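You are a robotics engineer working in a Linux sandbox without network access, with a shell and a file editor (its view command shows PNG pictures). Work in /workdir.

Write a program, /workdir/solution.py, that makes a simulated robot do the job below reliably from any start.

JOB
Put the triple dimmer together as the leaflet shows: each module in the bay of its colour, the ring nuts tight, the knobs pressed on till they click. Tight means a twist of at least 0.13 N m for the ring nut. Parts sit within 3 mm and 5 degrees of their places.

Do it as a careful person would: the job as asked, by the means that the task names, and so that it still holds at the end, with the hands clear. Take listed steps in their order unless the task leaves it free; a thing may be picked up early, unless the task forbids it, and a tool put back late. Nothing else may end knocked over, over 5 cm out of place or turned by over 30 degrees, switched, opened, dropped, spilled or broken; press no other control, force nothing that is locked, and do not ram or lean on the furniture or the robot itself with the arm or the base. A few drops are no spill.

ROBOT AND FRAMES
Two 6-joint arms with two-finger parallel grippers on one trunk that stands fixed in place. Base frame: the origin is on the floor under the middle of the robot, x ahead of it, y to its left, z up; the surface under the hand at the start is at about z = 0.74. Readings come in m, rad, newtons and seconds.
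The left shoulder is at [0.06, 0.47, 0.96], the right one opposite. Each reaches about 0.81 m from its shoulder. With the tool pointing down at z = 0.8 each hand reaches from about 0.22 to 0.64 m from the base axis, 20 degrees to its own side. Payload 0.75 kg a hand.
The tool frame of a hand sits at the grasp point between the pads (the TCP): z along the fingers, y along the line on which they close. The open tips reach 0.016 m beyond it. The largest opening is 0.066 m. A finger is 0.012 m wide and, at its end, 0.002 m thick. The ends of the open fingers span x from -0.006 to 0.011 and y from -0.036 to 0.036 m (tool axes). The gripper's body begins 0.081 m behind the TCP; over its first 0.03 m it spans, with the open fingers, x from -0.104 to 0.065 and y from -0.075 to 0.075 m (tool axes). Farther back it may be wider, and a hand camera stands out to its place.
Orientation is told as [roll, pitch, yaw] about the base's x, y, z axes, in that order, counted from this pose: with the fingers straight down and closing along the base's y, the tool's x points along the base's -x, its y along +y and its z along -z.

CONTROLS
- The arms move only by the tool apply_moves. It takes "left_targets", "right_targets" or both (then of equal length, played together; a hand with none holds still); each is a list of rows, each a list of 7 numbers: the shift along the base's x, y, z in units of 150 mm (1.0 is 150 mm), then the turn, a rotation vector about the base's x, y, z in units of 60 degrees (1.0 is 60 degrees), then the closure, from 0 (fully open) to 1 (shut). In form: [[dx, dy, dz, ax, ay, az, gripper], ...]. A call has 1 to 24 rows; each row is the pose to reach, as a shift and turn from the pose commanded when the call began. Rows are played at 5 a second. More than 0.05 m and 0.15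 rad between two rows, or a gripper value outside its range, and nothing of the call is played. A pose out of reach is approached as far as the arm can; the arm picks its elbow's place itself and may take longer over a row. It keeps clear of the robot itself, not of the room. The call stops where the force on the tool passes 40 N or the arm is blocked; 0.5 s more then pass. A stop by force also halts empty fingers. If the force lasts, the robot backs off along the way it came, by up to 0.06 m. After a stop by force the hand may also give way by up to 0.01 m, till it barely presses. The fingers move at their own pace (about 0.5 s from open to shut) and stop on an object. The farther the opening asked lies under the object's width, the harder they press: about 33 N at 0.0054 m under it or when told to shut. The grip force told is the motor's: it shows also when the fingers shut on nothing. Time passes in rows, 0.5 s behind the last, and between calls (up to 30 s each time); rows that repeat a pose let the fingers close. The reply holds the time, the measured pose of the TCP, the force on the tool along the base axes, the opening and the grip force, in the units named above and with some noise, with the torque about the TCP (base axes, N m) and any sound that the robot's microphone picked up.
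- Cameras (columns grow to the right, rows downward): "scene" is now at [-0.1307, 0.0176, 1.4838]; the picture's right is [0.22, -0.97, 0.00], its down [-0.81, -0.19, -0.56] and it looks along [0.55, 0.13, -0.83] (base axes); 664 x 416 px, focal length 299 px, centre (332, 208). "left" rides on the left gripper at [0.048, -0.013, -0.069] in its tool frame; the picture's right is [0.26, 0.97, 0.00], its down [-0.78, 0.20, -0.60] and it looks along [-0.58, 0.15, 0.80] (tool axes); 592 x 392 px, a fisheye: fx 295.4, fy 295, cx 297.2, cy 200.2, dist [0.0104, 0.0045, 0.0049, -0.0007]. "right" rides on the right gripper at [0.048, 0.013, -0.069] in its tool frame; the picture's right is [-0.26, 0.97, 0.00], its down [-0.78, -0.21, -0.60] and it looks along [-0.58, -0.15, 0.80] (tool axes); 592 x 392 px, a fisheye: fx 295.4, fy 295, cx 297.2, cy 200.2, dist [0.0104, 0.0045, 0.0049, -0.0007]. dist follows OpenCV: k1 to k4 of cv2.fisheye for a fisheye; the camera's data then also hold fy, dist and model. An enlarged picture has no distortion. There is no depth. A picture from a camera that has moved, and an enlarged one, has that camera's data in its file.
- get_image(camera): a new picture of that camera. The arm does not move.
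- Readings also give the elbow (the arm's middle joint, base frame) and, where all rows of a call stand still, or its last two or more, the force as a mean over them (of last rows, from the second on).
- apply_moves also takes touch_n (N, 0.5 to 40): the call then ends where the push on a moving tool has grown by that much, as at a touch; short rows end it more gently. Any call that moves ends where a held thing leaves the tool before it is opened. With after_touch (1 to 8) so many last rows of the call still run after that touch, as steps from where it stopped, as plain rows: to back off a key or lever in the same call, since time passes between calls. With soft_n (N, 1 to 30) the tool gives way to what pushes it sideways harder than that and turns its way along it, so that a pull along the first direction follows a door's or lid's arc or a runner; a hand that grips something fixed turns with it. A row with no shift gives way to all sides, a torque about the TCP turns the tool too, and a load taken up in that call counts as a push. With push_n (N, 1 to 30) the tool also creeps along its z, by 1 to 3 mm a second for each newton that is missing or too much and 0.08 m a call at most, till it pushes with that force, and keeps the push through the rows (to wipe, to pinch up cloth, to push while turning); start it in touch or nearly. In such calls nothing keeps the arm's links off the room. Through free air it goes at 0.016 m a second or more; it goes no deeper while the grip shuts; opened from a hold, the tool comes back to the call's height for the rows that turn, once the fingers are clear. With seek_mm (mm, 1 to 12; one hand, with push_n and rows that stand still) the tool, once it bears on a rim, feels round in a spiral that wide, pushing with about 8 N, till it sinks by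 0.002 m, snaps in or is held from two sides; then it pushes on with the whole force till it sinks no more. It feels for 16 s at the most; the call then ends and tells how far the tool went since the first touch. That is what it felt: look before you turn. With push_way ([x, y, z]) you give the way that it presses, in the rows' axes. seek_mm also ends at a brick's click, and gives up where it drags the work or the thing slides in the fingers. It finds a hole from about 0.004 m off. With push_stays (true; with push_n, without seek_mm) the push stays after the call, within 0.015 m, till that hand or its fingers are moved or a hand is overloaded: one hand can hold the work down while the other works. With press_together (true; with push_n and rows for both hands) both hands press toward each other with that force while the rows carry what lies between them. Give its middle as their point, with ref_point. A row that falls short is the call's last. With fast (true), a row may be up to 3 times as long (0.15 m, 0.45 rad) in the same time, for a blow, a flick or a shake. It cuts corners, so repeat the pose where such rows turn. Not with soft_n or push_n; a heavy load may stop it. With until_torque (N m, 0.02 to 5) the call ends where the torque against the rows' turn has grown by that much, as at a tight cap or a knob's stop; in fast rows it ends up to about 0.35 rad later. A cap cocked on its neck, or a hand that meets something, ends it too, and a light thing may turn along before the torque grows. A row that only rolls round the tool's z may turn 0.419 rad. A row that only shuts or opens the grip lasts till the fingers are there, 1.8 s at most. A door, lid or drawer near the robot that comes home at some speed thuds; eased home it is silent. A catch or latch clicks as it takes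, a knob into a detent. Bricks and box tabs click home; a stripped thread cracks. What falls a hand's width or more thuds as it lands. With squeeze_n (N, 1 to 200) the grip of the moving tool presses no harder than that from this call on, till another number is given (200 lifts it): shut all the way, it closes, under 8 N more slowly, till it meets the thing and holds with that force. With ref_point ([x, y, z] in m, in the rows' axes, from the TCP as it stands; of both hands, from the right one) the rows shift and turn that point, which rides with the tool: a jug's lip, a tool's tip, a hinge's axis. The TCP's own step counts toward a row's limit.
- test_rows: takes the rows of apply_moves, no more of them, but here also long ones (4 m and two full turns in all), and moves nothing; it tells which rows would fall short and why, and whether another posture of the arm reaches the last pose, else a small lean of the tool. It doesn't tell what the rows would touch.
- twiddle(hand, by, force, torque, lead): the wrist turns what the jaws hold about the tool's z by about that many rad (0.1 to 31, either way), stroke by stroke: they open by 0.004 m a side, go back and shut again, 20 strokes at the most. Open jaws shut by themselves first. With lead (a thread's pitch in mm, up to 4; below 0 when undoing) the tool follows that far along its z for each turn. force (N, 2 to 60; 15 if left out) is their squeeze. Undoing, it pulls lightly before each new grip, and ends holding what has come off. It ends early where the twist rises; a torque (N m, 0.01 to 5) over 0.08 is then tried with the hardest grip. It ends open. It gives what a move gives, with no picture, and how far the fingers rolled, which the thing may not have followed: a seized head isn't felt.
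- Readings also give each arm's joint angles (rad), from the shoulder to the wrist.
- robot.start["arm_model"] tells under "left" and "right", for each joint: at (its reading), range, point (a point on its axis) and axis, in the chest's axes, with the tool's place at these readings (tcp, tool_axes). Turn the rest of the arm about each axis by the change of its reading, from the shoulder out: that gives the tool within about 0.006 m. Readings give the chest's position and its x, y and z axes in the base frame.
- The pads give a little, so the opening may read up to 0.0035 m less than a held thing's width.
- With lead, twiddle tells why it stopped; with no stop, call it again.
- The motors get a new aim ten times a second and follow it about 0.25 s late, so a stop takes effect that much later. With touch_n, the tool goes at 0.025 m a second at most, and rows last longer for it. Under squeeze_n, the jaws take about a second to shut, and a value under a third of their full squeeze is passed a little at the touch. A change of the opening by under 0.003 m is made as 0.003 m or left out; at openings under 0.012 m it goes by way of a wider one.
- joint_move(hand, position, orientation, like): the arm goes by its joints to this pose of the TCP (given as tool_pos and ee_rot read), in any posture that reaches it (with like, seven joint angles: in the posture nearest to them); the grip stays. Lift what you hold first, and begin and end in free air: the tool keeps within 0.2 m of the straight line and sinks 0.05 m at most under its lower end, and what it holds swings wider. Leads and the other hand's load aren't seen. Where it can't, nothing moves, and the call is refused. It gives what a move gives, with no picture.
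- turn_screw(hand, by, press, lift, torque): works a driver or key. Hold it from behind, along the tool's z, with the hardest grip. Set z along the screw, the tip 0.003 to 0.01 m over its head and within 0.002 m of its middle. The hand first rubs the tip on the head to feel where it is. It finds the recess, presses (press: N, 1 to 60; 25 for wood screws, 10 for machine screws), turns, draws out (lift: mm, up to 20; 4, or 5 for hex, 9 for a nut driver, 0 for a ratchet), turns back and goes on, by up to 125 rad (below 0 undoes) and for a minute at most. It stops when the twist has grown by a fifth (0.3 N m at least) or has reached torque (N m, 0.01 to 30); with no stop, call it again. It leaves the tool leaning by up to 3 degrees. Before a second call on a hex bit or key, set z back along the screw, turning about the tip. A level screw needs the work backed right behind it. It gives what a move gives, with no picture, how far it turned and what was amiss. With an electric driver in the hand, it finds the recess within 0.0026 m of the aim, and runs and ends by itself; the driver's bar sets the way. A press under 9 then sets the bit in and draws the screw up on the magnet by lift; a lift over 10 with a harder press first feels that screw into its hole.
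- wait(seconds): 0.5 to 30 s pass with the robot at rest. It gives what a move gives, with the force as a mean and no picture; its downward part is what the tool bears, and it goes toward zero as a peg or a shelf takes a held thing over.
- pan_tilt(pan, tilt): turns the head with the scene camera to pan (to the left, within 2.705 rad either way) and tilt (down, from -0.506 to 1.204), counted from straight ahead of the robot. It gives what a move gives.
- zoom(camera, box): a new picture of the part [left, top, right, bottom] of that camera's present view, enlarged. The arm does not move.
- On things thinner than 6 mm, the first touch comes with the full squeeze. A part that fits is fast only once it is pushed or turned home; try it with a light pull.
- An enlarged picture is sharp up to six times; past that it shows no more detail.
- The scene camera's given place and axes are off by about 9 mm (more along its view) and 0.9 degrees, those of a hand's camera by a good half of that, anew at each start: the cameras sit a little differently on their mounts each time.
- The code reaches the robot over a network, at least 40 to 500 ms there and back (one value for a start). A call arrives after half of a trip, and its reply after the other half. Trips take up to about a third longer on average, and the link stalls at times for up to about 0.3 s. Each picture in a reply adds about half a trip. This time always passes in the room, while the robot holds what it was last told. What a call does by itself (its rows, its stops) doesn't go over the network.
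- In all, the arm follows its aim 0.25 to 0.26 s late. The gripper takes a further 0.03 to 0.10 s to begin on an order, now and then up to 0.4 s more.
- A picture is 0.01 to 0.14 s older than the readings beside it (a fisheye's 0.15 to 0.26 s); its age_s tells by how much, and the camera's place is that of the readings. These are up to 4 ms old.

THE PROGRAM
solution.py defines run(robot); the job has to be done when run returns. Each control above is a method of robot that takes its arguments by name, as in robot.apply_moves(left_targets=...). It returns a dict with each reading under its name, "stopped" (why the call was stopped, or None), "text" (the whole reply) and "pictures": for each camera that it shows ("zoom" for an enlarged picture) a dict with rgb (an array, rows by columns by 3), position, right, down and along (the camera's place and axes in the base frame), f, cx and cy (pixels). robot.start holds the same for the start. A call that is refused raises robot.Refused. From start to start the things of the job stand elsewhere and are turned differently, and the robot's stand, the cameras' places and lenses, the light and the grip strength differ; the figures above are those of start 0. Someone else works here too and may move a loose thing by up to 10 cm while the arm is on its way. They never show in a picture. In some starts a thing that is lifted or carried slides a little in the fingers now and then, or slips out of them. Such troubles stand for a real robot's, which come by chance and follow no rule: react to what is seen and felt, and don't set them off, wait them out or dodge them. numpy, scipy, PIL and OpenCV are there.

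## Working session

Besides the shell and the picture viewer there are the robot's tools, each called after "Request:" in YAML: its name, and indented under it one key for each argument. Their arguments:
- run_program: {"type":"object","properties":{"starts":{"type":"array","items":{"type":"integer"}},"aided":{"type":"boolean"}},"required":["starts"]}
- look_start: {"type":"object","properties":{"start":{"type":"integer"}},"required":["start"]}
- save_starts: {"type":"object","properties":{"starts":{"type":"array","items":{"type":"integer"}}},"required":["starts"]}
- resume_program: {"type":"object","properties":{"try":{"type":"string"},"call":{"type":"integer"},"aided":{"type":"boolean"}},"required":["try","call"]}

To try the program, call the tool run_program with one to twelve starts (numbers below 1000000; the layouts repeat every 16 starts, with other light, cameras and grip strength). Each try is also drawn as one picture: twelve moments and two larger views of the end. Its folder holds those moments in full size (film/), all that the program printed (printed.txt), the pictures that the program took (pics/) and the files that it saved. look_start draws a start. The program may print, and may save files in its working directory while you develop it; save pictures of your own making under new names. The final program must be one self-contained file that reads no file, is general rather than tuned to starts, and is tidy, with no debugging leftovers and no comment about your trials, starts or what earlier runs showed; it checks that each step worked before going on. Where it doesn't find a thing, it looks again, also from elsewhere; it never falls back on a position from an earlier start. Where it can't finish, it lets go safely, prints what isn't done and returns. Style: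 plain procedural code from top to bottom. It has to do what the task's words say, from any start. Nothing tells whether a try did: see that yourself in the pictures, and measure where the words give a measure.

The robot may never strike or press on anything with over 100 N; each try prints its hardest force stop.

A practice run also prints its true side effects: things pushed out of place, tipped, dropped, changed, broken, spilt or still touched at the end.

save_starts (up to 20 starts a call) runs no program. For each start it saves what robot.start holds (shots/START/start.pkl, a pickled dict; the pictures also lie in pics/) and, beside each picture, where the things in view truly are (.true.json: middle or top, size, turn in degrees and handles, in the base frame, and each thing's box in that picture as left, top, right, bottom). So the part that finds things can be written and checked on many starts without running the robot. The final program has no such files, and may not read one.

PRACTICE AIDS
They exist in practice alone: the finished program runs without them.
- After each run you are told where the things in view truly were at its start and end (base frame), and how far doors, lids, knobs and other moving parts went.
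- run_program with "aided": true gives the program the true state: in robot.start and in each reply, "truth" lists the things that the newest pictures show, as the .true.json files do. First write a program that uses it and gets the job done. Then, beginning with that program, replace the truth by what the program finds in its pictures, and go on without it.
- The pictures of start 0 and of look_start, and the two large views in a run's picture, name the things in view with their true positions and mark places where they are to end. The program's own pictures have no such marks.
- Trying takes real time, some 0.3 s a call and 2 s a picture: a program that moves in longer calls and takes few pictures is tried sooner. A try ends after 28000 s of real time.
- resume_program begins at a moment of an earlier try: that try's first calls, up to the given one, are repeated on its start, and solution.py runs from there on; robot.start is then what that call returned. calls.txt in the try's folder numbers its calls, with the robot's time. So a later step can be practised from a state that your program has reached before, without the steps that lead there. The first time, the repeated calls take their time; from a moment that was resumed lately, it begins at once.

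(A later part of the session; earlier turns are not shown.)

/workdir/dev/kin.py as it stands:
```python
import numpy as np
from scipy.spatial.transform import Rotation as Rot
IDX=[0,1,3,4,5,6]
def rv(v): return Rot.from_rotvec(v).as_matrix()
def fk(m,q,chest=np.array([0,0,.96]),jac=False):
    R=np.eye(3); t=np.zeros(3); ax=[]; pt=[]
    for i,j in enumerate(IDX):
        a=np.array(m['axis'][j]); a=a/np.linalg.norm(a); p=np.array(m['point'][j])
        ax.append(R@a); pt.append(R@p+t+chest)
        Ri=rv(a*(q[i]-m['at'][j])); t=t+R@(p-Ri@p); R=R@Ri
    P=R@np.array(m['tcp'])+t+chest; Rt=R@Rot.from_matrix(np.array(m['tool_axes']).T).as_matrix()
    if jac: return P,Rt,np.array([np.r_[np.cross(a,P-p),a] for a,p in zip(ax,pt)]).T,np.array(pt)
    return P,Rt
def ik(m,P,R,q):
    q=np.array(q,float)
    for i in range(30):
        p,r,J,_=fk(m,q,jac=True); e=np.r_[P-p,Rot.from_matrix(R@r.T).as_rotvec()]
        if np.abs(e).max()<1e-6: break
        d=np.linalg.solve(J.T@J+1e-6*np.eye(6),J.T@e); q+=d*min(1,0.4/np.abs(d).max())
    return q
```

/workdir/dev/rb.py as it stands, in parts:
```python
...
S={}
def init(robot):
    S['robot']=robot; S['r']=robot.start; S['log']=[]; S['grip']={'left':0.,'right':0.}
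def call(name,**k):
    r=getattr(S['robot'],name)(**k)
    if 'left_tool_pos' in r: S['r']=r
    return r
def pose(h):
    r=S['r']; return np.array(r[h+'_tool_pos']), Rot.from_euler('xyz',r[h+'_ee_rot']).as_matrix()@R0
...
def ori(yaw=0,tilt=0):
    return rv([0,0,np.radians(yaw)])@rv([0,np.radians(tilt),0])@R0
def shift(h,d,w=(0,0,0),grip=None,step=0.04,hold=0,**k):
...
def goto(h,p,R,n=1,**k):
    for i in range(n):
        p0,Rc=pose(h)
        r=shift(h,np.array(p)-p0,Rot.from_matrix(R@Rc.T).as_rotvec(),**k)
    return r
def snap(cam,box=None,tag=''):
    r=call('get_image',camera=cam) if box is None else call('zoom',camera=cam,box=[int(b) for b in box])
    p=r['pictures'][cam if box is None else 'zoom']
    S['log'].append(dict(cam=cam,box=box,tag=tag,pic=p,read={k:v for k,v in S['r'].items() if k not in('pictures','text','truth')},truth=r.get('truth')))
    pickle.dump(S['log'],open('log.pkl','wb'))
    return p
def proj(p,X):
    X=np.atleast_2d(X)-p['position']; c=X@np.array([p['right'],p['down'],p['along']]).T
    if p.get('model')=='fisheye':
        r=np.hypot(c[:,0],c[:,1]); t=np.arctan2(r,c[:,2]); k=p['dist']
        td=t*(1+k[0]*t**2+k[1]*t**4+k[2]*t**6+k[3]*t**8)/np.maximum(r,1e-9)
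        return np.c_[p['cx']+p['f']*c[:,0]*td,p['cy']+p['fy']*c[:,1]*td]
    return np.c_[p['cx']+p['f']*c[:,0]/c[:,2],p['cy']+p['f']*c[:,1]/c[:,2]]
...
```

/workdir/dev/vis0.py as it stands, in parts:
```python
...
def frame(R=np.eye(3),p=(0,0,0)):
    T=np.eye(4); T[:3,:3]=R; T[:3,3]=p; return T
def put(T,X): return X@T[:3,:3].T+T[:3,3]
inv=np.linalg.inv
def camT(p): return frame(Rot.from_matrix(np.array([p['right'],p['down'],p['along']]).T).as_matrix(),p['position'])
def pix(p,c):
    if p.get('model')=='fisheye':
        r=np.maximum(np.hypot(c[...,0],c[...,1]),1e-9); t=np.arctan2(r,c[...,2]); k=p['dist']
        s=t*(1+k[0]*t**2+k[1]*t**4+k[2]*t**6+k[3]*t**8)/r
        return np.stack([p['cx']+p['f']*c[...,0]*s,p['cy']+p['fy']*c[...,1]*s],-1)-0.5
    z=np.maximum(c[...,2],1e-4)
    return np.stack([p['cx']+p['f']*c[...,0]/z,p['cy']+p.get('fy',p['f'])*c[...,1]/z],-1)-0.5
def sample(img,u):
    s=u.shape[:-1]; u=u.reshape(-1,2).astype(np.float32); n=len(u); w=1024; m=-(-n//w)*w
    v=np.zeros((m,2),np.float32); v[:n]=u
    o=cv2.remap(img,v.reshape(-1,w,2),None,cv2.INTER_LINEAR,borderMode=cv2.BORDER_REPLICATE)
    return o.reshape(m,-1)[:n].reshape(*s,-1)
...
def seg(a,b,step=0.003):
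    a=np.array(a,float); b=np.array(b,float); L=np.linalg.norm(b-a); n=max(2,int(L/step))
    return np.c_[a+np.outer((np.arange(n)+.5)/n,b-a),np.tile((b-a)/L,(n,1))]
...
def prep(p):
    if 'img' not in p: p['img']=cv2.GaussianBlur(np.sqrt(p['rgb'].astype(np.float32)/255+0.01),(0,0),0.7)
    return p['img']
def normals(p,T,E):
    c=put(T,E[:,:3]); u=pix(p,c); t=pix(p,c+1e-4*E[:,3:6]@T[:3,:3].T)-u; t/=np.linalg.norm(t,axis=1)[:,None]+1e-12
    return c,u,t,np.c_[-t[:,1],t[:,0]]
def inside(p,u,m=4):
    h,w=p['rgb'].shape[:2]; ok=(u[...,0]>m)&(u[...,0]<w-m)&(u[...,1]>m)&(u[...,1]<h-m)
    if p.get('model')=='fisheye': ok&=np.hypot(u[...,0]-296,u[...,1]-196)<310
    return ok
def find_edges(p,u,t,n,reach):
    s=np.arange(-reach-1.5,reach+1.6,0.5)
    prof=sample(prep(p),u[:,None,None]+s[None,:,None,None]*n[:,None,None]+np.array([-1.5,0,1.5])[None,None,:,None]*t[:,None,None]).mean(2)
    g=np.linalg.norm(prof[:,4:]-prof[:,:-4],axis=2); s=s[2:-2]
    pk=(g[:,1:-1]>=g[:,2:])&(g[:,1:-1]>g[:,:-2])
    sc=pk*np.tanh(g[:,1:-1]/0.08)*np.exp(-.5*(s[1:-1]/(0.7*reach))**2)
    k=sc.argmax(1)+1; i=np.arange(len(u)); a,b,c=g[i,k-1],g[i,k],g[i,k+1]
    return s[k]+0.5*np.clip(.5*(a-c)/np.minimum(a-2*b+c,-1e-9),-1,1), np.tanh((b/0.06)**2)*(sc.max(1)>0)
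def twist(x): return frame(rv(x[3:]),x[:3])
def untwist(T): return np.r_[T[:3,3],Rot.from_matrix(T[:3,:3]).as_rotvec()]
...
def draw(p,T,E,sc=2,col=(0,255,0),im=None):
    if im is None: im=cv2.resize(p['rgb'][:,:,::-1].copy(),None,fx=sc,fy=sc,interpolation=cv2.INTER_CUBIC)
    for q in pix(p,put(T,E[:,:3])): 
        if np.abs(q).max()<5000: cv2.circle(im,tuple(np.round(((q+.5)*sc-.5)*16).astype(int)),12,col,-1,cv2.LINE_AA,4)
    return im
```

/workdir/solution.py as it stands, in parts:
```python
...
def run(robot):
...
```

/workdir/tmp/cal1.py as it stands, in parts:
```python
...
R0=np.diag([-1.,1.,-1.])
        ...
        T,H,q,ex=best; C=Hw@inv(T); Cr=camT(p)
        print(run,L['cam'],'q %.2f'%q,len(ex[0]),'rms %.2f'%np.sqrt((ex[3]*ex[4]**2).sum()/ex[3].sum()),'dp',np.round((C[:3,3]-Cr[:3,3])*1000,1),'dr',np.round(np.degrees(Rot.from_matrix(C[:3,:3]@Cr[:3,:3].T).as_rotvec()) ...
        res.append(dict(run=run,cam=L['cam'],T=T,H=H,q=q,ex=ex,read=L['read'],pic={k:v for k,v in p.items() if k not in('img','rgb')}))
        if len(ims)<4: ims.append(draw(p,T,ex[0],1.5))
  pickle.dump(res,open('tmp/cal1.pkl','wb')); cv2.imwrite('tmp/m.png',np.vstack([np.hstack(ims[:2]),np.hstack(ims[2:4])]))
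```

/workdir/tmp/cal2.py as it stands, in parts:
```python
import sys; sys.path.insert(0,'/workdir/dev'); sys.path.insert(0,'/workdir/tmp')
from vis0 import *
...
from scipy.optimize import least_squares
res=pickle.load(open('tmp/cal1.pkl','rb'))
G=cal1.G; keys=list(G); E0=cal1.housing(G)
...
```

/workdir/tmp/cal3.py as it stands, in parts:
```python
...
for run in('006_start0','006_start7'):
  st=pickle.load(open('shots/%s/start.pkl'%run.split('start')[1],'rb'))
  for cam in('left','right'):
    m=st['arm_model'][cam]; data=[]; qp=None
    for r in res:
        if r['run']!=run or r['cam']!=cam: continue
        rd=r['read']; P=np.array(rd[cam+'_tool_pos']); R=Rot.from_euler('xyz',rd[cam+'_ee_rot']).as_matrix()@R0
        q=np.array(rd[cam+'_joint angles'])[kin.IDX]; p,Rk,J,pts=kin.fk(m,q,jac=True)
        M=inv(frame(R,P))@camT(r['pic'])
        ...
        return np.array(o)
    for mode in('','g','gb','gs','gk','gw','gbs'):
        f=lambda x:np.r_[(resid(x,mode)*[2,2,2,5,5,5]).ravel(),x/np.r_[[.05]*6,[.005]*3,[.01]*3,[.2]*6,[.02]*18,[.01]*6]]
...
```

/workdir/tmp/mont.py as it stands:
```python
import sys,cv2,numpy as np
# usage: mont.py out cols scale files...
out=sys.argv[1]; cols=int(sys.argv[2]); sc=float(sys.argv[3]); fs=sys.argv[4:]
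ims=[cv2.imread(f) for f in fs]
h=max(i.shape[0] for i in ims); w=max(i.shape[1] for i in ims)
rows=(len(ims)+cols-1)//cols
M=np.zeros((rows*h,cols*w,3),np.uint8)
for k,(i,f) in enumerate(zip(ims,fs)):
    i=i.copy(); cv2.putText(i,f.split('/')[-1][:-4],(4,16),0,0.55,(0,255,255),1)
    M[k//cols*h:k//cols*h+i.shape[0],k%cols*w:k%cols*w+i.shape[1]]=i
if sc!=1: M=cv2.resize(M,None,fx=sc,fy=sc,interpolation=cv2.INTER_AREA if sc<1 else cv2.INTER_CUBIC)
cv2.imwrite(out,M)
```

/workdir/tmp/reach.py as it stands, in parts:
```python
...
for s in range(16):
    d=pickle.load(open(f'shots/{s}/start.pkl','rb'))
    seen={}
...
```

```bash
cd /workdir; sed -i 's/^G=dict.*/G=dict(ix=22.8,iy=81.4,fz=4.,pitch=50.4,px=16.,py=10.,wy=12.,w0=12.,w1=24.)/; s/k\*.051/k*.0504/g; s/\.0816/.0814/g' tmp/cal1.py
sed -i "s|np.sqrt(p\['rgb'\].astype(np.float32)/255+0.01)|p['rgb'].astype(np.float32)/255|" dev/vis0.py
python3 tmp/cal1.py 006_start0 006_start7 | awk 'NR%15==0'; python3 tmp/cal2.py | sed 's/np.float64//g'; sed -i "s/for mode in('','g','gb','gs','gk','gw','gbs')/for mode in('','g','gb','gbk')/" tmp/cal3.py; python3 tmp/cal3.py
```

```text
006_start0 left q 0.90 420 rms 0.21 dp [ 2.7  5.8 18.2] dr [-2.6 -1.8 -1.7] dr tool [ 2.5 -1.6  1.9]
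006_start0 right q 0.99 369 rms 0.18 dp [-4.5  5.7 -5.1] dr [ 0.3 -2.9  0.6] dr tool [-1.9  2.2  0.5]
006_start7 left q 0.87 549 rms 0.24 dp [-3.4  2.3  8.4] dr [-2.1  1.5  2. ] dr tool [ 2.2  1.4 -1.9]
006_start7 left q 0.90 396 rms 0.24 dp [-4.   0.8  8.8] dr [-1.8  1.2  2.2] dr tool [ 2.1  1.8 -1.4]
006_start7 right q 0.86 396 rms 0.27 dp [ 0.8  5.5 -0.9] dr [-0.2 -3.1  0.3] dr tool [ 0.2 -2.2 -2.3]
006_start0 left 22 fk err 0.0024 [0.0006 0.0007 0.0004 0.0011 0.001  0.0009]
       rms [0.67 1.   0.82 0.33 0.29 0.22] off [-0.2 -1.   1.4  1.9 -2.  -3.7] cam [ -1.9   3.2 -12.9] [-0.4  0.1  0.1]
  g    rms [0.59 0.73 0.64 0.34 0.27 0.15] off [-0.2 -2.3  1.1  1.9 -2.1 -3.6] cam [ -2.6   1.7 -10.2] [-0.3  0.1  0.2] g [ 0.     0.01   0.023  0.128 -0.005 -0.224]
  gb   rms [0.52 0.71 0.62 0.33 0.26 0.16] off [-0.2 -2.6  1.4  1.9 -2.1 -3.6] cam [-2.7  1.3 -9.5] [-0.3  0.1  0.2] b [ 0.03 -0.02 -0.01  0.04  0.01 -0.07]
  gbk  rms [0.45 0.5  0.54 0.3  0.25 0.18] off [-0.2 -1.   1.3  1.9 -1.9 -3.5] cam [-2.7 -0.2 -7.5] [-0.3  0.1  0.2] b [ 0.01 -0.02  0.01 -0.    0.02 -0.06] k [ 0.011  0.015 -0.007  0.002 -0.009  0.   ]
006_start0 right 22 fk err 0.0025 [0.0002 0.0003 0.0001 0.0014 0.0017 0.0008]
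       rms [0.83 0.74 0.77 0.22 0.33 0.16] off [ 1.  -0.8  1.4 -1.7 -2.7  0.6] cam [ 1.9 -2.7  2. ] [-0.  -0.1 -0. ]
  g    rms [0.76 0.71 0.54 0.22 0.26 0.16] off [ 1.1 -1.5  1.1 -1.9 -2.7  0.7] cam [ 2.  -3.1  3. ] [ 0.  -0.1 -0. ] g [0.    0.008 0.015 0.082 0.002 0.09 ]
  gb   rms [0.65 0.56 0.5  0.2  0.25 0.16] off [ 1.1 -1.8  1.4 -1.9 -2.6  0.8] cam [ 2.1 -3.7  3.8] [ 0.  -0.1 -0. ] b [ 0.08 -0.02 -0.04  0.06 -0.    0.03]
  gbk  rms [0.41 0.52 0.48 0.2  0.23 0.15] off [ 1.1 -1.6  2.3 -1.9 -2.6  0.8] cam [ 2.3 -4.4  5. ] [ 0.  -0.1 -0. ] b [ 0.03 -0.02 -0.05  0.03 -0.03 -0.01] k [ 0.015  0.005 -0.001  0.001  0.005  0.001]
006_start7 left 22 fk err 0.0023 [0.0004 0.0007 0.0003 0.0007 0.0008 0.0006]
       rms [1.23 0.98 0.89 0.29 0.4  0.27] off [-0.5 -0.7  1.   2.4 -1.6  1.1] cam [ 4.1  3.  -4.1] [-0.5  0.4  0. ]
  g    rms [1.21 0.84 0.89 0.31 0.37 0.23] off [-0.5 -1.5  1.   2.3 -1.5  1.1] cam [ 3.7  1.6 -2. ] [-0.5  0.4  0.1] g [ 0.     0.005  0.009  0.114 -0.011 -0.091]
  gb   rms [1.12 0.88 0.85 0.31 0.37 0.24] off [-0.5 -1.9  1.2  2.3 -1.5  1.2] cam [ 3.6  1.4 -1.4] [-0.5  0.4  0.1] b [ 0.04 -0.01  0.03 -0.    0.02 -0.03]
  gbk  rms [0.91 0.76 0.85 0.28 0.35 0.26] off [-0.5 -0.3  0.5  2.3 -1.2  1.2] cam [ 3.6 -0.9  1.6] [-0.4  0.4  0.2] b [ 0.01 -0.    0.04 -0.07  0.02 -0.06] k [ 0.016  0.019 -0.004 -0.007 -0.01   0.001]
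006_start7 right 22 fk err 0.003 [0.0002 0.0002 0.0002 0.0007 0.001  0.0007]
       rms [0.46 0.58 0.61 0.18 0.23 0.11] off [ 1.1 -0.3  0.4 -2.5 -0.9  1. ] cam [-6.7  3.5  2.3] [-0.4 -0.1  0.1]
  g    rms [0.49 0.53 0.45 0.19 0.19 0.09] off [ 1.2 -0.9 -0.1 -2.6 -1.   1.1] cam [-6.7  3.2  3.1] [-0.4 -0.1  0.1] g [ 0.     0.005  0.018  0.053  0.046 -0.   ]
  gb   rms [0.48 0.47 0.43 0.18 0.2  0.09] off [ 1.2 -1.   0.1 -2.6 -0.9  1.1] cam [-6.6  3.   3.4] [-0.4 -0.1  0.1] b [ 0.03 -0.01 -0.    0.02  0.03  0.  ]
  gbk  rms [0.39 0.42 0.4  0.18 0.2  0.09] off [ 1.2 -1.3  0.1 -2.5 -0.8  1.1] cam [-6.6  2.6  3.9] [-0.4 -0.1  0.1] b [-0.   -0.   -0.    0.    0.03 -0.05] k [ 0.009 -0.002  0.001 -0.002 -0.002  0.001]Traceback (most recent call last):
  File "/workdir/tmp/cal2.py", line 10, in <module>
    if e.shape!=E0.shape: g[k]-=2e-4; e=cal1.housing(g); D.append(-(e-E0)[:,:3]/1e-4)
                                                                    ~^~~
ValueError: operands could not be broadcast together with shapes (662,6) (664,6) 
```

```bash
cd /workdir; sed -i 's/n=max(2,int(L\/step))/n=max(2,int(L\/step+0.137))/' dev/vis0.py; python3 tmp/cal1.py 006_start0 006_start7 >/dev/null; python3 tmp/cal2.py | sed 's/np.float64//g'
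cat > tmp/cal4.py <<'E'
import sys; sys.path.insert(0,'/workdir/dev'); sys.path.insert(0,'/workdir/tmp')
from vis0 import *
import kin, pickle
from scipy.optimize import least_squares
res=pickle.load(open('tmp/cal1.pkl','rb')); R0=np.diag([-1.,1.,-1.]); Hw=frame(p=[.43,-.03,.752])
for run in('006_start0','006_start7'):
  st=pickle.load(open('shots/%s/start.pkl'%run.split('start')[1],'rb'))
  for cam in('left','right'):
    m=st['arm_model'][cam]; data=[]; qp=None; Ms=[]
    for r in res:
        if r['run']!=run or r['cam']!=cam: continue
        rd=r['read']; P=np.array(rd[cam+'_tool_pos']); R=Rot.from_euler('xyz',rd[cam+'_ee_rot']).as_matrix()@R0
        Ms.append(untwist(inv(frame(R,P))@camT(r['pic'])))
    M=twist(np.median(Ms,0))
    for r in res:
        if r['run']!=run or r['cam']!=cam: continue
        rd=r['read']; F=camT(r['pic'])@inv(M)
        q=kin.ik(m,F[:3,3],F[:3,:3],np.array(rd[cam+'_joint angles'])[kin.IDX]); p,Rk,J,pts=kin.fk(m,q,jac=True)
        ax=J[3:].T; g=np.array([0,0,-1.])
        tq=lambda X,n:np.array([ax[j]@np.cross(X-pts[j],g) if j<n else 0 for j in range(6)])
        tau=tq(pts[2],2)*1.0+tq(pts[4],3)*1.0+tq(p-0.11*Rk[:,2]-0.015*Rk[:,0],6)*1.0
        dirn=np.sign(q-qp) if qp is not None else np.zeros(6); qp=q
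        E,goal,n,w,rr=r['ex']; k=np.flatnonzero(w>.5)[::3]
        if r['q']>.7: data.append((q,tau,dirn,E[k,:3],goal[k],n[k],r['pic']))
    print(run,cam,len(data))
    qm=np.mean([d[0] for d in data],0)
    def resid(x,mode):
        o=[]
        for q,tau,dirn,X,goal,n,pic in data:
            dq=x[:6].copy(); pic=dict(pic)
            if 'g' in mode: dq+=x[12:18]*tau
            if 'b' in mode: dq+=x[18:24]*dirn
            if 's' in mode: dq+=x[24:30]*np.tanh(tau/.005)
            if 'k' in mode: dq+=x[30:36]*(q-qm)
            if 'f' in mode: pic['f']*=1+x[42]; pic['fy']*=1+x[42]
            if 'c' in mode: pic['cx']+=x[43]*295; pic['cy']+=x[44]*295
            p,Rk=kin.fk(m,q+dq); F=frame(Rk,p)@M@twist(x[6:12])
            if 'w' in mode: F=twist(x[36:42])@F
            o.append(((pix(pic,put(inv(F)@Hw,X))-goal)*n).sum(1))
        return np.concatenate(o)
    for mode in('','f','fc','fg','fgb','fgs','fgk','fgw'):
        f=lambda x:np.r_[resid(x,mode)*.3,x/np.r_[[.05]*6,[.005]*3,[.01]*3,[.2]*6,[.02]*18,[.01]*6,[.02]*3]]
        x=least_squares(f,np.zeros(45),method='lm',max_nfev=400).x; e=resid(x,mode)
        print('  %-4s'%mode,'rms %.2f'%np.sqrt((e**2).mean()),'off',np.degrees(x[:6]).round(1),'cam',(x[6:9]*1000).round(1),np.degrees(x[9:12]).round(1),'f',x[42:].round(3), *( ['g',x[12:18].round(3)] if mode=='fg' else []),*(['b',np.degrees(x[18:24]).round(2)] if 'b' in mode else []),*(['s',np.degrees(x[24:30]).round(2)] if 's' in mode else []),*(['k',x[30:36].round(3)] if 'k' in mode else []),*(['w',x[36:42].round(3)] if 'w' in mode else []))
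E
time python3 tmp/cal4.py
```

```text
006_start0 left {'ix': (22.68), 'iy': (81.19), 'fz': (3.81), 'pitch': (50.23), 'px': (16.06), 'py': (10.01), 'wy': (12.05), 'w0': (11.8), 'w1': (24.85)} df dcx dcy dk [-3.44 -0.12 -0.59  0.26]
006_start0 right {'ix': (22.78), 'iy': (81.34), 'fz': (4.02), 'pitch': (50.22), 'px': (16.05), 'py': (10.0), 'wy': (12.05), 'w0': (11.66), 'w1': (24.69)} df dcx dcy dk [-1.01  2.99 -0.43 -0.  ]
006_start7 left {'ix': (22.61), 'iy': (81.1), 'fz': (3.79), 'pitch': (50.23), 'px': (16.01), 'py': (9.94), 'wy': (11.97), 'w0': (12.01), 'w1': (24.76)} df dcx dcy dk [-4.21 -0.1  -1.5   0.3 ]
006_start7 right {'ix': (22.71), 'iy': (81.22), 'fz': (3.95), 'pitch': (50.21), 'px': (16.01), 'py': (9.96), 'wy': (12.0), 'w0': (11.84), 'w1': (24.8)} df dcx dcy dk [-2.08  3.93 -1.47 -0.05]
006_start0 left 22
       rms 0.75 off [-0.3 -0.1  0.2  2.1 -1.3 -3.6] cam [ -1.7   2.7 -15.2] [-0.9 -0.   0.2] f [0. 0. 0.]
  f    rms 0.75 off [-0.3 -0.1  0.2  2.1 -1.3 -3.6] cam [ -1.6   2.5 -14.6] [-0.9 -0.   0.2] f [-0.002  0.     0.   ]
  fc   rms 0.75 off [-0.3 -0.1  0.2  2.1 -1.3 -3.5] cam [ -1.4   2.5 -14.6] [-0.9  0.1  0.3] f [-0.003  0.005 -0.   ]
  fg   rms 0.58 off [-0.2 -2.4  2.   1.9 -1.6 -3.5] cam [ -1.7   0.9 -11.4] [-0.7 -0.1  0.1] f [-0.  0.  0.] g [ 0.     0.018 -0.022  0.126 -0.012 -0.078]
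  fgb  rms 0.55 off [-0.2 -2.8  2.4  1.8 -1.7 -3.5] cam [ -2.3   0.8 -10.8] [-0.6 -0.   0.2] f [-0.001  0.     0.   ] b [ 0.02 -0.01 -0.02  0.02 -0.02 -0.1 ]
  fgs  rms 0.58 off [-0.2 -2.1  1.7  1.9 -1.6 -3.5] cam [ -1.7   1.  -11.5] [-0.7 -0.1  0.1] f [0. 0. 0.] s [ 0.   -0.33  0.27  0.02  0.02 -0.15]
  fgk  rms 0.33 off [-0.2 -0.8  1.8  1.9 -1.7 -3.4] cam [-2.6 -0.5 -8.4] [-0.5  0.1  0.3] f [-0.002  0.     0.   ] k [ 0.013  0.022 -0.003 -0.005 -0.005 -0.001]
  fgw  rms 0.26 off [-0.3 -0.3  0.4  1.8 -1.9 -3.7] cam [-3.   1.1 -8.2] [-0.3  0.1  0.3] f [-0.004  0.     0.   ] w [-0.006  0.005  0.002 -0.     0.001  0.003]
006_start0 right 22
       rms 0.71 off [ 0.9 -0.6  1.1 -1.4 -2.5  0.4] cam [ 1.3 -3.1  1.9] [-0.2  0.   0. ] f [0. 0. 0.]
  f    rms 0.71 off [ 0.9 -0.6  1.1 -1.4 -2.5  0.4] cam [ 1.3 -3.1  2. ] [-0.2  0.   0. ] f [-0.001  0.     0.   ]
  fc   rms 0.71 off [ 0.9 -0.5  1.1 -1.4 -2.5  0.4] cam [ 1.3 -3.2  2.1] [-0.1 -0.  -0. ] f [-0.001 -0.001 -0.002]
  fg   rms 0.59 off [ 1.  -1.3  1.4 -1.6 -2.8  0.5] cam [ 1.6 -2.5  2.8] [0.1 0.  0. ] f [0.001 0.    0.   ] g [ 0.     0.007  0.004  0.025 -0.043  0.018]
  fgb  rms 0.51 off [ 1.  -1.5  1.8 -1.7 -2.6  0.5] cam [ 1.8 -2.5  2.1] [ 0.1 -0.  -0. ] f [0.003 0.    0.   ] b [ 0.04 -0.01 -0.    0.01  0.02 -0.03]
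  fgs  rms 0.59 off [ 1.  -1.1  1.2 -1.6 -2.7  0.5] cam [ 1.5 -2.4  2.8] [0.1 0.  0. ] f [0.001 0.    0.   ] s [ 0.   -0.18  0.19  0.02 -0.    0.05]
  fgk  rms 0.42 off [ 1.  -1.1  2.5 -1.7 -2.6  0.6] cam [ 2.  -3.8  4.3] [ 0.1 -0.1 -0.1] f [-0.001  0.     0.   ] k [ 0.013  0.005 -0.005 -0.004 -0.003  0.001]
  fgw  rms 0.36 off [ 0.8 -0.4  0.6 -1.8 -2.5  0.4] cam [ 1.9 -2.3  3.2] [ 0.2 -0.  -0. ] f [-0.002  0.     0.   ] w [-0.004 -0.009 -0.005 -0.008 -0.002 -0.002]
006_start7 left 22
       rms 0.71 off [-0.6  0.1 -0.1  2.5 -0.8  1.1] cam [ 4.4  3.  -5.7] [-0.8  0.2  0. ] f [0. 0. 0.]
  f    rms 0.70 off [-0.6  0.1 -0.   2.5 -0.8  1.2] cam [ 4.4  2.6 -4.5] [-0.9  0.2  0. ] f [-0.006  0.     0.   ]
  fc   rms 0.70 off [-0.6  0.1 -0.   2.5 -0.8  1.2] cam [ 4.4  2.6 -4.5] [-0.9  0.2  0. ] f [-0.006 -0.     0.001]
  fg   rms 0.59 off [-0.5 -1.7  1.3  2.3 -1.   1.2] cam [ 4.4  1.3 -2. ] [-0.7  0.1 -0. ] f [-0.004  0.     0.   ] g [ 0.     0.014 -0.021  0.104 -0.009 -0.04 ]
  fgb  rms 0.56 off [-0.5 -1.7  1.5  2.3 -1.1  1.2] cam [ 4.   1.1 -1.9] [-0.8  0.2  0. ] f [-0.005  0.     0.   ] b [ 0.02 -0.   -0.03  0.02 -0.02  0.02]
  fgs  rms 0.59 off [-0.5 -1.4  1.1  2.3 -1.   1.2] cam [ 4.5  1.4 -2.1] [-0.7  0.1 -0.1] f [-0.004  0.     0.   ] s [ 0.   -0.23  0.18  0.01  0.01 -0.07]
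  fgk  rms 0.38 off [-0.5 -0.7  1.1  2.2 -1.   1.3] cam [3.8 0.1 0.2] [-0.6  0.3  0.1] f [-0.005  0.     0.   ] k [ 0.012  0.017 -0.    -0.004 -0.003  0.   ]
  fgw  rms 0.36 off [-0.5 -0.1 -0.1  2.2 -1.2  1.1] cam [3.4 1.5 0.3] [-0.4  0.3  0.2] f [-0.007  0.     0.   ] w [-0.005  0.006 -0.     0.002  0.     0.003]
006_start7 right 22
       rms 0.39 off [ 1.1 -0.2  0.3 -2.4 -0.9  1. ] cam [-7.2  3.7  2.4] [-0.4  0.   0.2] f [0. 0. 0.]
  f    rms 0.39 off [ 1.1 -0.2  0.3 -2.4 -0.9  1. ] cam [-7.1  3.6  2.8] [-0.5  0.   0.2] f [-0.002  0.     0.   ]
  fc   rms 0.39 off [ 1.1 -0.2  0.3 -2.4 -0.9  1. ] cam [-7.1  3.4  3. ] [-0.3  0.1  0.2] f [-0.003  0.001 -0.003]
  fg   rms 0.36 off [ 1.2 -0.7  0.7 -2.5 -1.   1. ] cam [-7.   3.6  3.1] [-0.3  0.   0.2] f [-0.  0.  0.] g [ 0.     0.003 -0.006  0.031  0.006 -0.01 ]
  fgb  rms 0.34 off [ 1.2 -0.8  0.8 -2.5 -1.   1. ] cam [-7.   3.4  3. ] [-0.4 -0.   0.1] f [0. 0. 0.] b [ 0.01 -0.01 -0.01 -0.01 -0.01 -0.01]
  fgs  rms 0.36 off [ 1.2 -0.6  0.6 -2.5 -1.   1. ] cam [-7.   3.6  3.2] [-0.3 -0.   0.1] f [0. 0. 0.] s [ 0.   -0.1   0.1  -0.01  0.01 -0.01]
  fgk  rms 0.31 off [ 1.2 -0.3  0.9 -2.5 -0.9  1. ] cam [-6.8  3.2  3.5] [-0.3 -0.   0.1] f [0. 0. 0.] k [ 0.006  0.007  0.    -0.001  0.001  0.   ]
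  fgw  rms 0.28 off [ 1.  -0.2  0.2 -2.6 -0.9  0.9] cam [-6.9  3.9  2.9] [-0.3 -0.   0.1] f [-0.001  0.     0.   ] w [-0.004 -0.003 -0.002 -0.003  0.001 -0.001]
real	1m5.225s
user	1m5.053s
sys	0m0.348s
```

```bash
cd /workdir
cat > solution.py <<'E'
import sys; sys.path.insert(0,'/workdir/dev')
from rb import *
from kin import *
def run(robot):
    init(robot)
    goto('right',[0.25,-0.45,1.0],ori(0))
    h='left'
    cam=robot.start['pictures']['scene']['position']
    P=np.array([0.33,-0.02,1.02]); v=P+[0,0.1,0]-cam; v/=np.linalg.norm(v)
    z=np.array([0,-1.,0]); z-=v*(v@z); z/=np.linalg.norm(z)
    for name,R in (('side',np.c_[np.cross(v,z),v,z]),('side2',np.c_[np.cross(-v,z),-v,z]),('front',np.c_[-v,np.cross(z,-v),z])):
        try:
            r=call('joint_move',hand=h,position=list(P),orientation=list(Rot.from_matrix(R@R0).as_euler('xyz')))
        except robot.Refused as e: print(name,e); continue
        print(name,pose(h),S['r']['left_joint angles'])
        p=snap('scene'); u=proj(p,P-0.1*z)[0]
        snap('scene',[u[0]-100,u[1]-63,u[0]+100,u[1]+63],tag=name)
        u=proj(p,P-0.03*z)[0]
        snap('scene',[u[0]-55,u[1]-35,u[0]+55,u[1]+35],tag=name+'tip')
    call('joint_move',hand=h,position=[0.45,0.3,0.9],orientation=[0,0,0])
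    goto('right',[0.36,-0.4,0.85],ori(0))
    for h in('left','right'):
        for g in(0,0.5,0.8):
            shift(h,[0,0,0],grip=g,hold=3); print(g,S['r'][h+'_grip_width'])
            snap(h,[150,50,450,350],tag='finger')
E
```

```text
(no output)
```

Request:
run_program:
  starts: [0]

```text
start 0: the program ran to its end; ended at 31 s after 27 calls; force stops 0; side effects: none; picture: runs/007_start0/film.png
truly, at the start (base frame, m): blue dimmer module middle [0.246, 0.187, 0.753], turned 3.0 degrees; red dimmer module middle [0.543, 0.08, 0.778], turned -127.0 degrees; green dimmer module middle [0.498, 0.312, 0.773], turned -27.0 degrees; insulating shield middle [0.395, -0.255, 0.762], turned -90.0 degrees; brass face plate middle [0.495, -0.255, 0.762], turned -90.0 degrees; ring nut middle [0.551, -0.001, 0.756], turned -134.0 degrees; ring nut middle [0.445, 0.132, 0.756], turned -15.0 degrees; ring nut middle [0.575, 0.283, 0.756], turned -86.0 degrees; brass knob middle [0.497, 0.163, 0.764], turned -170.0 degrees; brass knob middle [0.622, 0.22, 0.754], turned -90.0 degrees; brass knob middle [0.369, 0.254, 0.764], turned -150.0 degrees; dimmer housing middle [0.43, -0.03, 0.767], turned -90.0 degrees; dimmer board middle [0.44, -0.03, 0.75], turned -90.0 degrees; grey t-shirt middle [0.403, 0.498, 0.781], its own corners (two of the hem, then the upper outer ends) [[0.534, 0.497, 0.743], [0.387, 0.474, 0.742], [0.5, 0.602, 0.741], [0.488, 0.431, 0.741]], the middle of its top edge [0.273, 0.523, 0.747], 13% lying open; leaflet middle [0.732, -0.145, 0.873], turned -92.0 degrees
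truly, at the end (base frame, m): blue dimmer module middle [0.246, 0.187, 0.753], turned 3.0 degrees; red dimmer module middle [0.543, 0.08, 0.778], turned -127.0 degrees; green dimmer module middle [0.498, 0.312, 0.773], turned -27.0 degrees; insulating shield middle [0.395, -0.255, 0.762], turned -90.0 degrees; brass face plate middle [0.495, -0.255, 0.762], turned -90.0 degrees; ring nut middle [0.551, -0.001, 0.756], turned -134.0 degrees; ring nut middle [0.445, 0.132, 0.756], turned -15.0 degrees; ring nut middle [0.575, 0.283, 0.756], turned -86.0 degrees; brass knob middle [0.497, 0.163, 0.764], turned -170.0 degrees; brass knob middle [0.622, 0.22, 0.754], turned -90.0 degrees; brass knob middle [0.369, 0.254, 0.764], turned -150.0 degrees; grey t-shirt middle [0.403, 0.498, 0.781], its own corners (two of the hem, then the upper outer ends) [[0.534, 0.497, 0.743], [0.387, 0.474, 0.742], [0.5, 0.602, 0.741], [0.488, 0.431, 0.741]], the middle of its top edge [0.273, 0.523, 0.747], 13% lying open; dimmer housing middle [0.43, -0.03, 0.767], turned -90.0 degrees; dimmer board middle [0.44, -0.03, 0.75], turned -90.0 degrees; leaflet middle [0.732, -0.145, 0.873], turned -92.0 degrees
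side (array([ 0.3322, -0.0189,  1.0161]), array([[-0.7109,  0.699 ,  0.0779],
       [ 0.0014,  0.1122, -0.9937],
       [-0.7033, -0.7063, -0.0807]])) [0.846, 0.34, 0.0, 1.92, -0.935, -0.843, 1.459]
side2 (array([ 0.3308, -0.0194,  1.0138]), array([[ 0.7144, -0.6964,  0.0681],
       [-0.0061, -0.1036, -0.9946],
       [ 0.6997,  0.7101, -0.0783]])) [0.846, 0.346, 0.0, 1.922, -0.935, -0.853, -1.681]
front (array([ 0.3306, -0.0192,  1.0129]), array([[-0.7001, -0.7107,  0.0685],
       [-0.1058,  0.0084, -0.9943],
       [ 0.7061, -0.7034, -0.0811]])) [0.846, 0.347, 0.0, 1.922, -0.937, -0.853, 3.025]
0 0.0659
0.5 0.0329
0.8 0.013
0 0.0659
0.5 0.0329
0.8 0.013
```

```bash
cd /workdir; cat > tmp/grid.py <<'E'
import sys; sys.path.insert(0,'/workdir/dev')
from vis0 import *
import pickle
R0=np.diag([-1.,1.,-1.]); ims=[]
for L in pickle.load(open('runs/007_start0/log.pkl','rb')):
    if L['tag'] not in('side','front','side2'): continue
    p=L['pic']; rd=L['read']; F=frame(Rot.from_euler('xyz',rd['left_ee_rot']).as_matrix()@R0,rd['left_tool_pos']); T=inv(camT(p))@F
    a,b=np.meshgrid(np.arange(-0.13,0.13,.0005),np.arange(-.26,.04,.0005))
    X=np.stack([a,0*a,b],-1) if 'side' in L['tag'] else np.stack([0*a,a,b],-1)
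    im=sample(p['rgb'].astype(np.float32),pix(p,put(T,X))); im=np.clip((im/255)**.55*280,0,255).astype(np.uint8)[:,:,::-1].copy()
    for v in range(-120,121,20): x=(v+130)*2; im[::4,x]=(0,255,255); cv2.putText(im,str(v),(x-12,595),0,.35,(0,0,255))
    for v in range(-260,41,20): y=min((v+260)*2,599); im[y,::4]=(0,255,255); cv2.putText(im,str(v),(0,y),0,.35,(0,0,255))
    ims.append(im)
cv2.imwrite('tmp/m.png',np.hstack(ims))
E
python3 tmp/grid.py; python3 tmp/mont.py tmp/a.png 3 0.9 $(ls runs/007_start0/pics/*zoom.png | tail -6)
```

```text
(no output)
```

View /workdir/tmp/m.png

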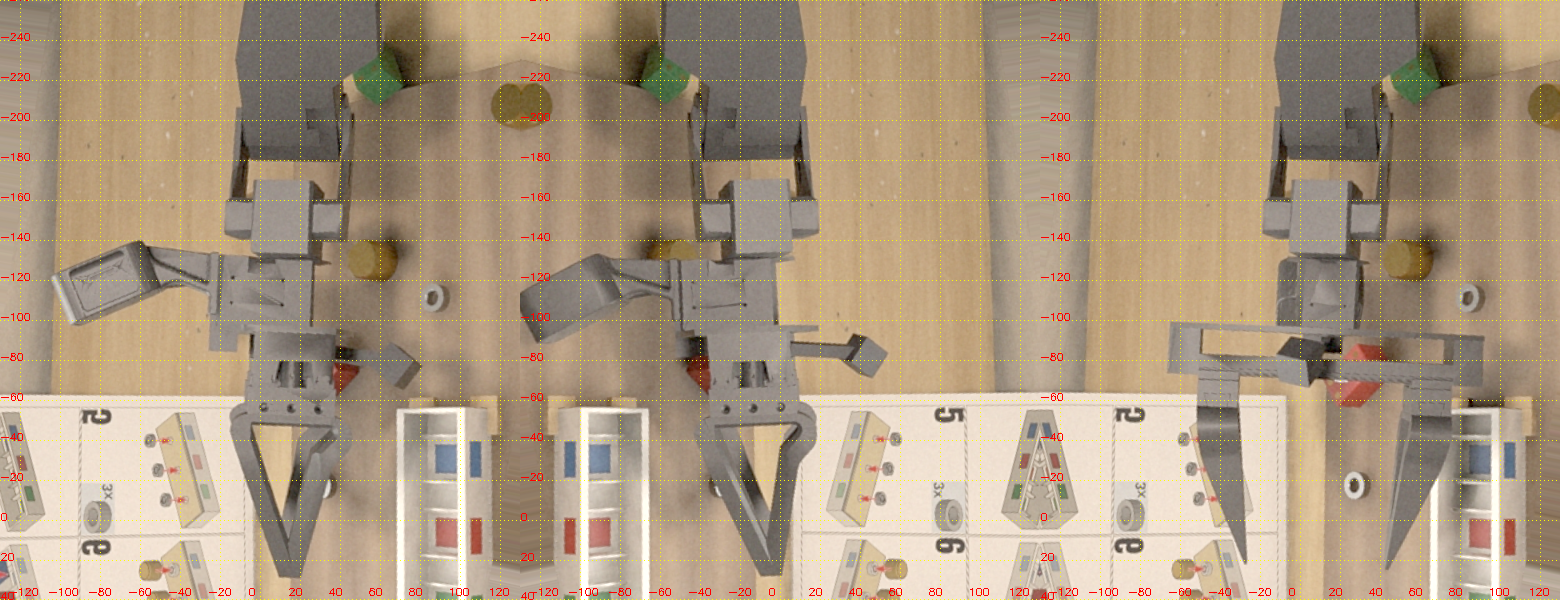

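View /workdir/tmp/a.png

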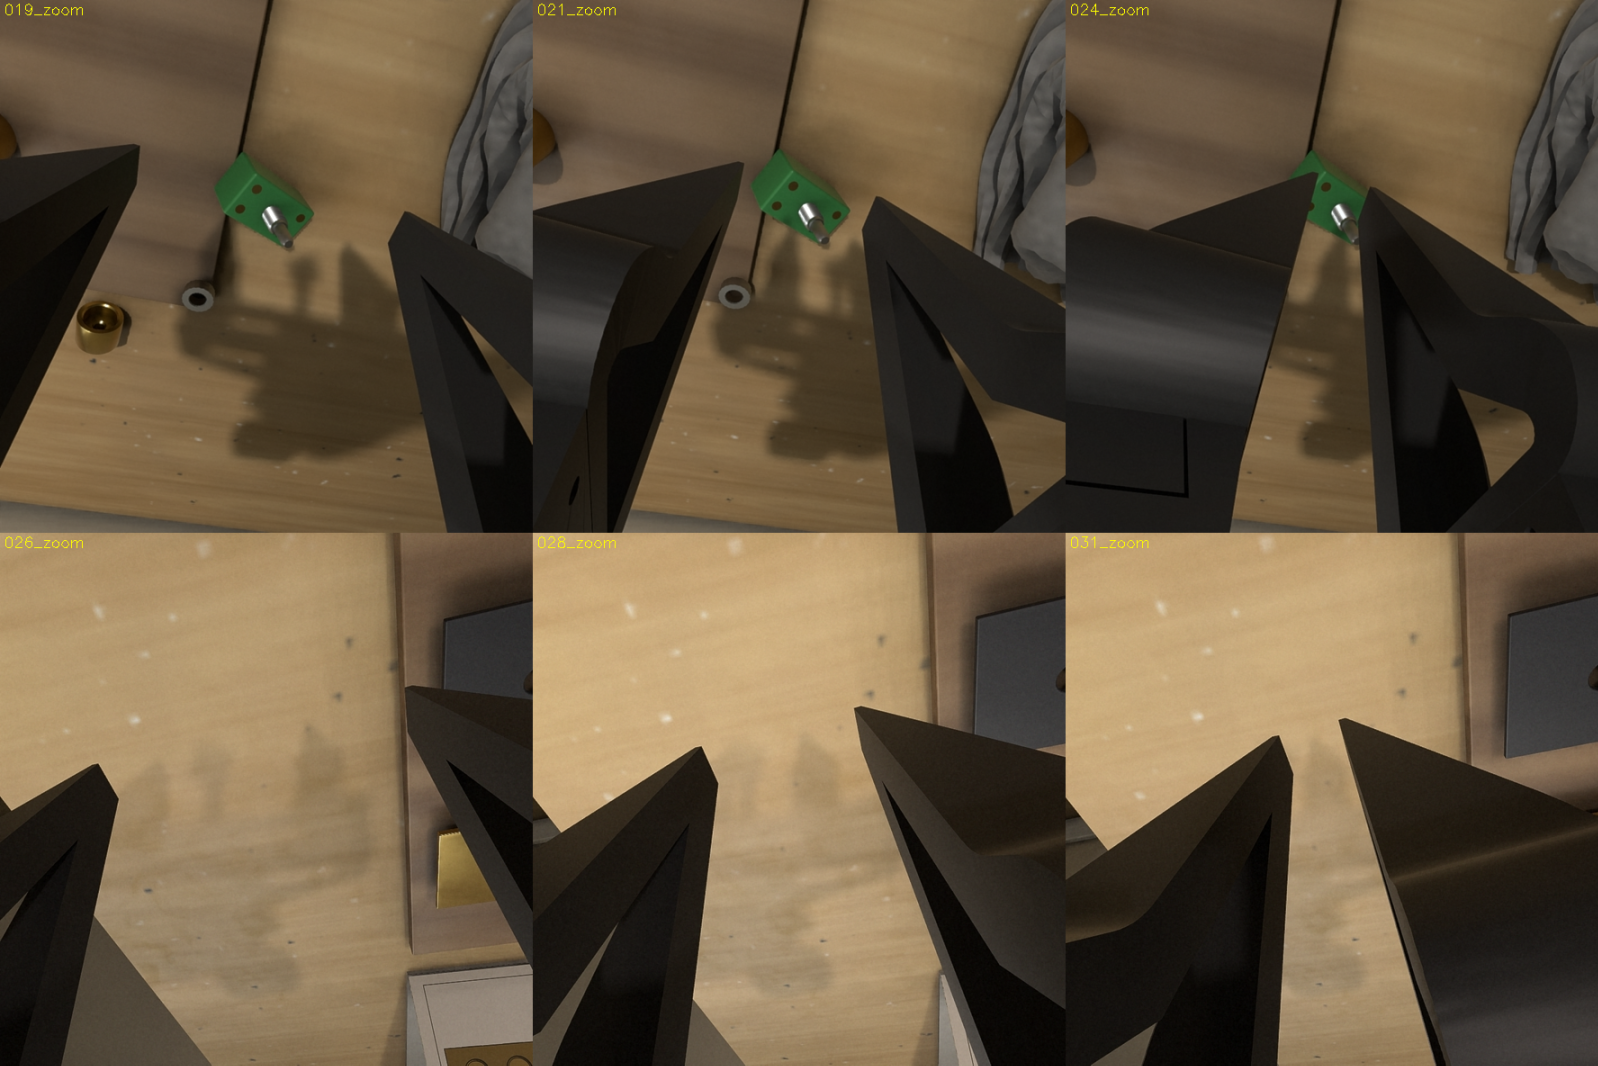

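```bash
cd /workdir; cat > tmp/fing.py <<'E'
import sys; sys.path.insert(0,'/workdir/dev')
from vis0 import *
import pickle
from scipy.optimize import least_squares
R0=np.diag([-1.,1.,-1.])
Ls=[L for L in pickle.load(open('runs/007_start0/log.pkl','rb')) if L['tag']=='finger']
def mount(p,rd,h): return inv(frame(Rot.from_euler('xyz',rd[h+'_ee_rot']).as_matrix()@R0,rd[h+'_tool_pos']))@camT(p)
M={h:mount(L['pic'],L['read'],h) for L in Ls for h in[L['cam']]}
print(M)
def lines(g,w):
    xa,xb,xc,yc,xd,yd,th,y0=g/1000; out=[]
    for s in(-1,1):
        f=lambda x,y,z:np.array([x,s*(w/2+y0+y),z])
        out+=[(f(xa,0,.016),f(xb,0,.016)),(f(xb,0,.016),f(xc,yc,-.02)),(f(xa,th,.016),f(xd,yd,-.02))]
    return out
pts={0:[[(138,148),(137,184)],[(137,184),(0,465)],[(134,145),(0,157)],[(405,212),(389,243)],[(389,243),(448,532)],[(410,213),(532,277)]],
     3:[[(98,231),(118,266)],[(118,266),(66,532)],[(93,233),(0,287)],[(406,155),(408,198)],[(408,198),(532,407)],[(412,153),(532,162)]]}
obs=[(i,k,np.array(v)/.9) for i in pts for k,v in enumerate(pts[i])]
cal={'left':np.r_[-.003,.0011,-.0082,np.radians([-.3,.1,.3])],'right':np.r_[.0019,-.0023,.0032,np.radians([.2,0,0])]}
def T_of(x,h): return inv(M[h]@twist(x[8:14] if h=='left' else x[14:20]))
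def res(x):
    o=[]
    for i,k,U in obs:
        L=Ls[i]; a,b=[pix(L['pic'],put(T_of(x,L['cam']),q)) for q in lines(x[:8],L['read'][L['cam']+'_grip_width'])[k]]
        n=np.array([a[1]-b[1],b[0]-a[0]]); n/=np.linalg.norm(n); o.append((U-a)@n/np.sqrt(len(U)/2))
    return np.concatenate(o)
x0=np.r_[6,-6,-18,0,18,12,2,0,cal['left'],cal['right']]; sg=np.r_[[10]*6,1,1,[.002]*3,[.003]*3,[.002]*3,[.003]*3]
x=least_squares(lambda x:np.r_[res(x)*2,(x-x0)/sg],x0).x; print(x[:8],np.abs(res(x)).max())
for reach in(8,4,2):
    obs=[]
    for i,L in enumerate(Ls):
        p=L['pic']; T=T_of(x,L['cam']); w=L['read'][L['cam']+'_grip_width']
        for k,(a,b) in enumerate(lines(x[:8],w)):
            E=seg(a+(b-a)*.08,a+(b-a)*(.92 if k%3!=2 else .5),.0005); c,u,t,n=normals(p,T,E); ok=inside(p,u,10)
            if w<.02 and (k//3==(0 if L['cam']=='left' else 1)) and k%3!=2: continue
            d,ww=find_edges(p,u,t,n,reach); ok&=ww>.7
            if ok.sum()>4: obs.append((i,k,(u+d[:,None]*n)[ok]))
    x=least_squares(lambda x:np.r_[res(x)*2,(x-x0)/sg],x,loss='soft_l1').x; print(x[:8],x[8:11]*1000,np.degrees(x[11:14]),x[14:17]*1000,np.degrees(x[17:]),np.sqrt((res(x)**2).sum()/len(obs)/2))
ims=[draw(L['pic'],T_of(x,L['cam']),np.vstack([seg(a,b,.001) for a,b in lines(x[:8],L['read'][L['cam']+'_grip_width'])]),1) for L in Ls]
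cv2.imwrite('tmp/m.png',np.vstack([np.hstack(ims[:3]),np.hstack(ims[3:])])[::1,::1][100:1100])
for h in M:
    a=[]
    for s in range(16):
        d=pickle.load(open(f'shots/{s}/start.pkl','rb')); a.append(untwist(mount(d['pictures'][h],d,h)))
    print(h,np.mean(a,0).round(5).tolist(),np.std(a,0))
E
python3 tmp/fing.py
```

```text
{'left': array([[ 0.2577, -0.7753, -0.5767,  0.0486],
       [ 0.9662,  0.2058,  0.155 , -0.0136],
       [-0.0015, -0.5971,  0.8021, -0.0684],
       [ 0.    ,  0.    ,  0.    ,  1.    ]]), 'right': array([[-0.255 , -0.7755, -0.5775,  0.048 ],
       [ 0.9669, -0.2059, -0.1504,  0.013 ],
       [-0.0023, -0.5968,  0.8024, -0.0689],
       [ 0.    ,  0.    ,  0.    ,  1.    ]])}
[  8.3959  -0.7425 -15.7455   4.7828  14.7856  23.9135   2.6076  -0.3893] 2.200725122323759
[  8.3101  -1.6866 -15.377    4.1789  15.8038  17.455    1.9436  -0.0797] [ -2.2764   3.5894 -10.8061] [-0.3431  0.1683  0.1012] [ 0.582  -2.0475  3.61  ] [0.285  0.1262 0.2712] 1.1766909801197067
[  8.3308  -1.5479 -14.3766   3.5768  15.6493  17.7827   1.9834  -0.0899] [ -2.2013   3.6283 -10.6005] [-0.2874  0.1506  0.0798] [ 1.3976 -2.2439  3.625 ] [ 0.1725 -0.3474  0.2361] 0.17827451022862112
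[  8.3252  -1.5531 -14.3656   3.5699  15.648   17.7673   1.9815  -0.0883] [ -2.2054   3.6351 -10.6007] [-0.2873  0.1521  0.0772] [ 1.3758 -2.2387  3.623 ] [ 0.1722 -0.3335  0.2372] 0.18040060045117334
left [0.04786, -0.01271, -0.06878, -0.54374, -0.41844, 1.26403] [0.0008 0.0006 0.0002 0.001  0.0013 0.001 ]
right [0.0478, 0.01257, -0.06898, -0.44827, -0.58242, 1.75902] [0.0002 0.0001 0.0001 0.001  0.0013 0.001 ]
```

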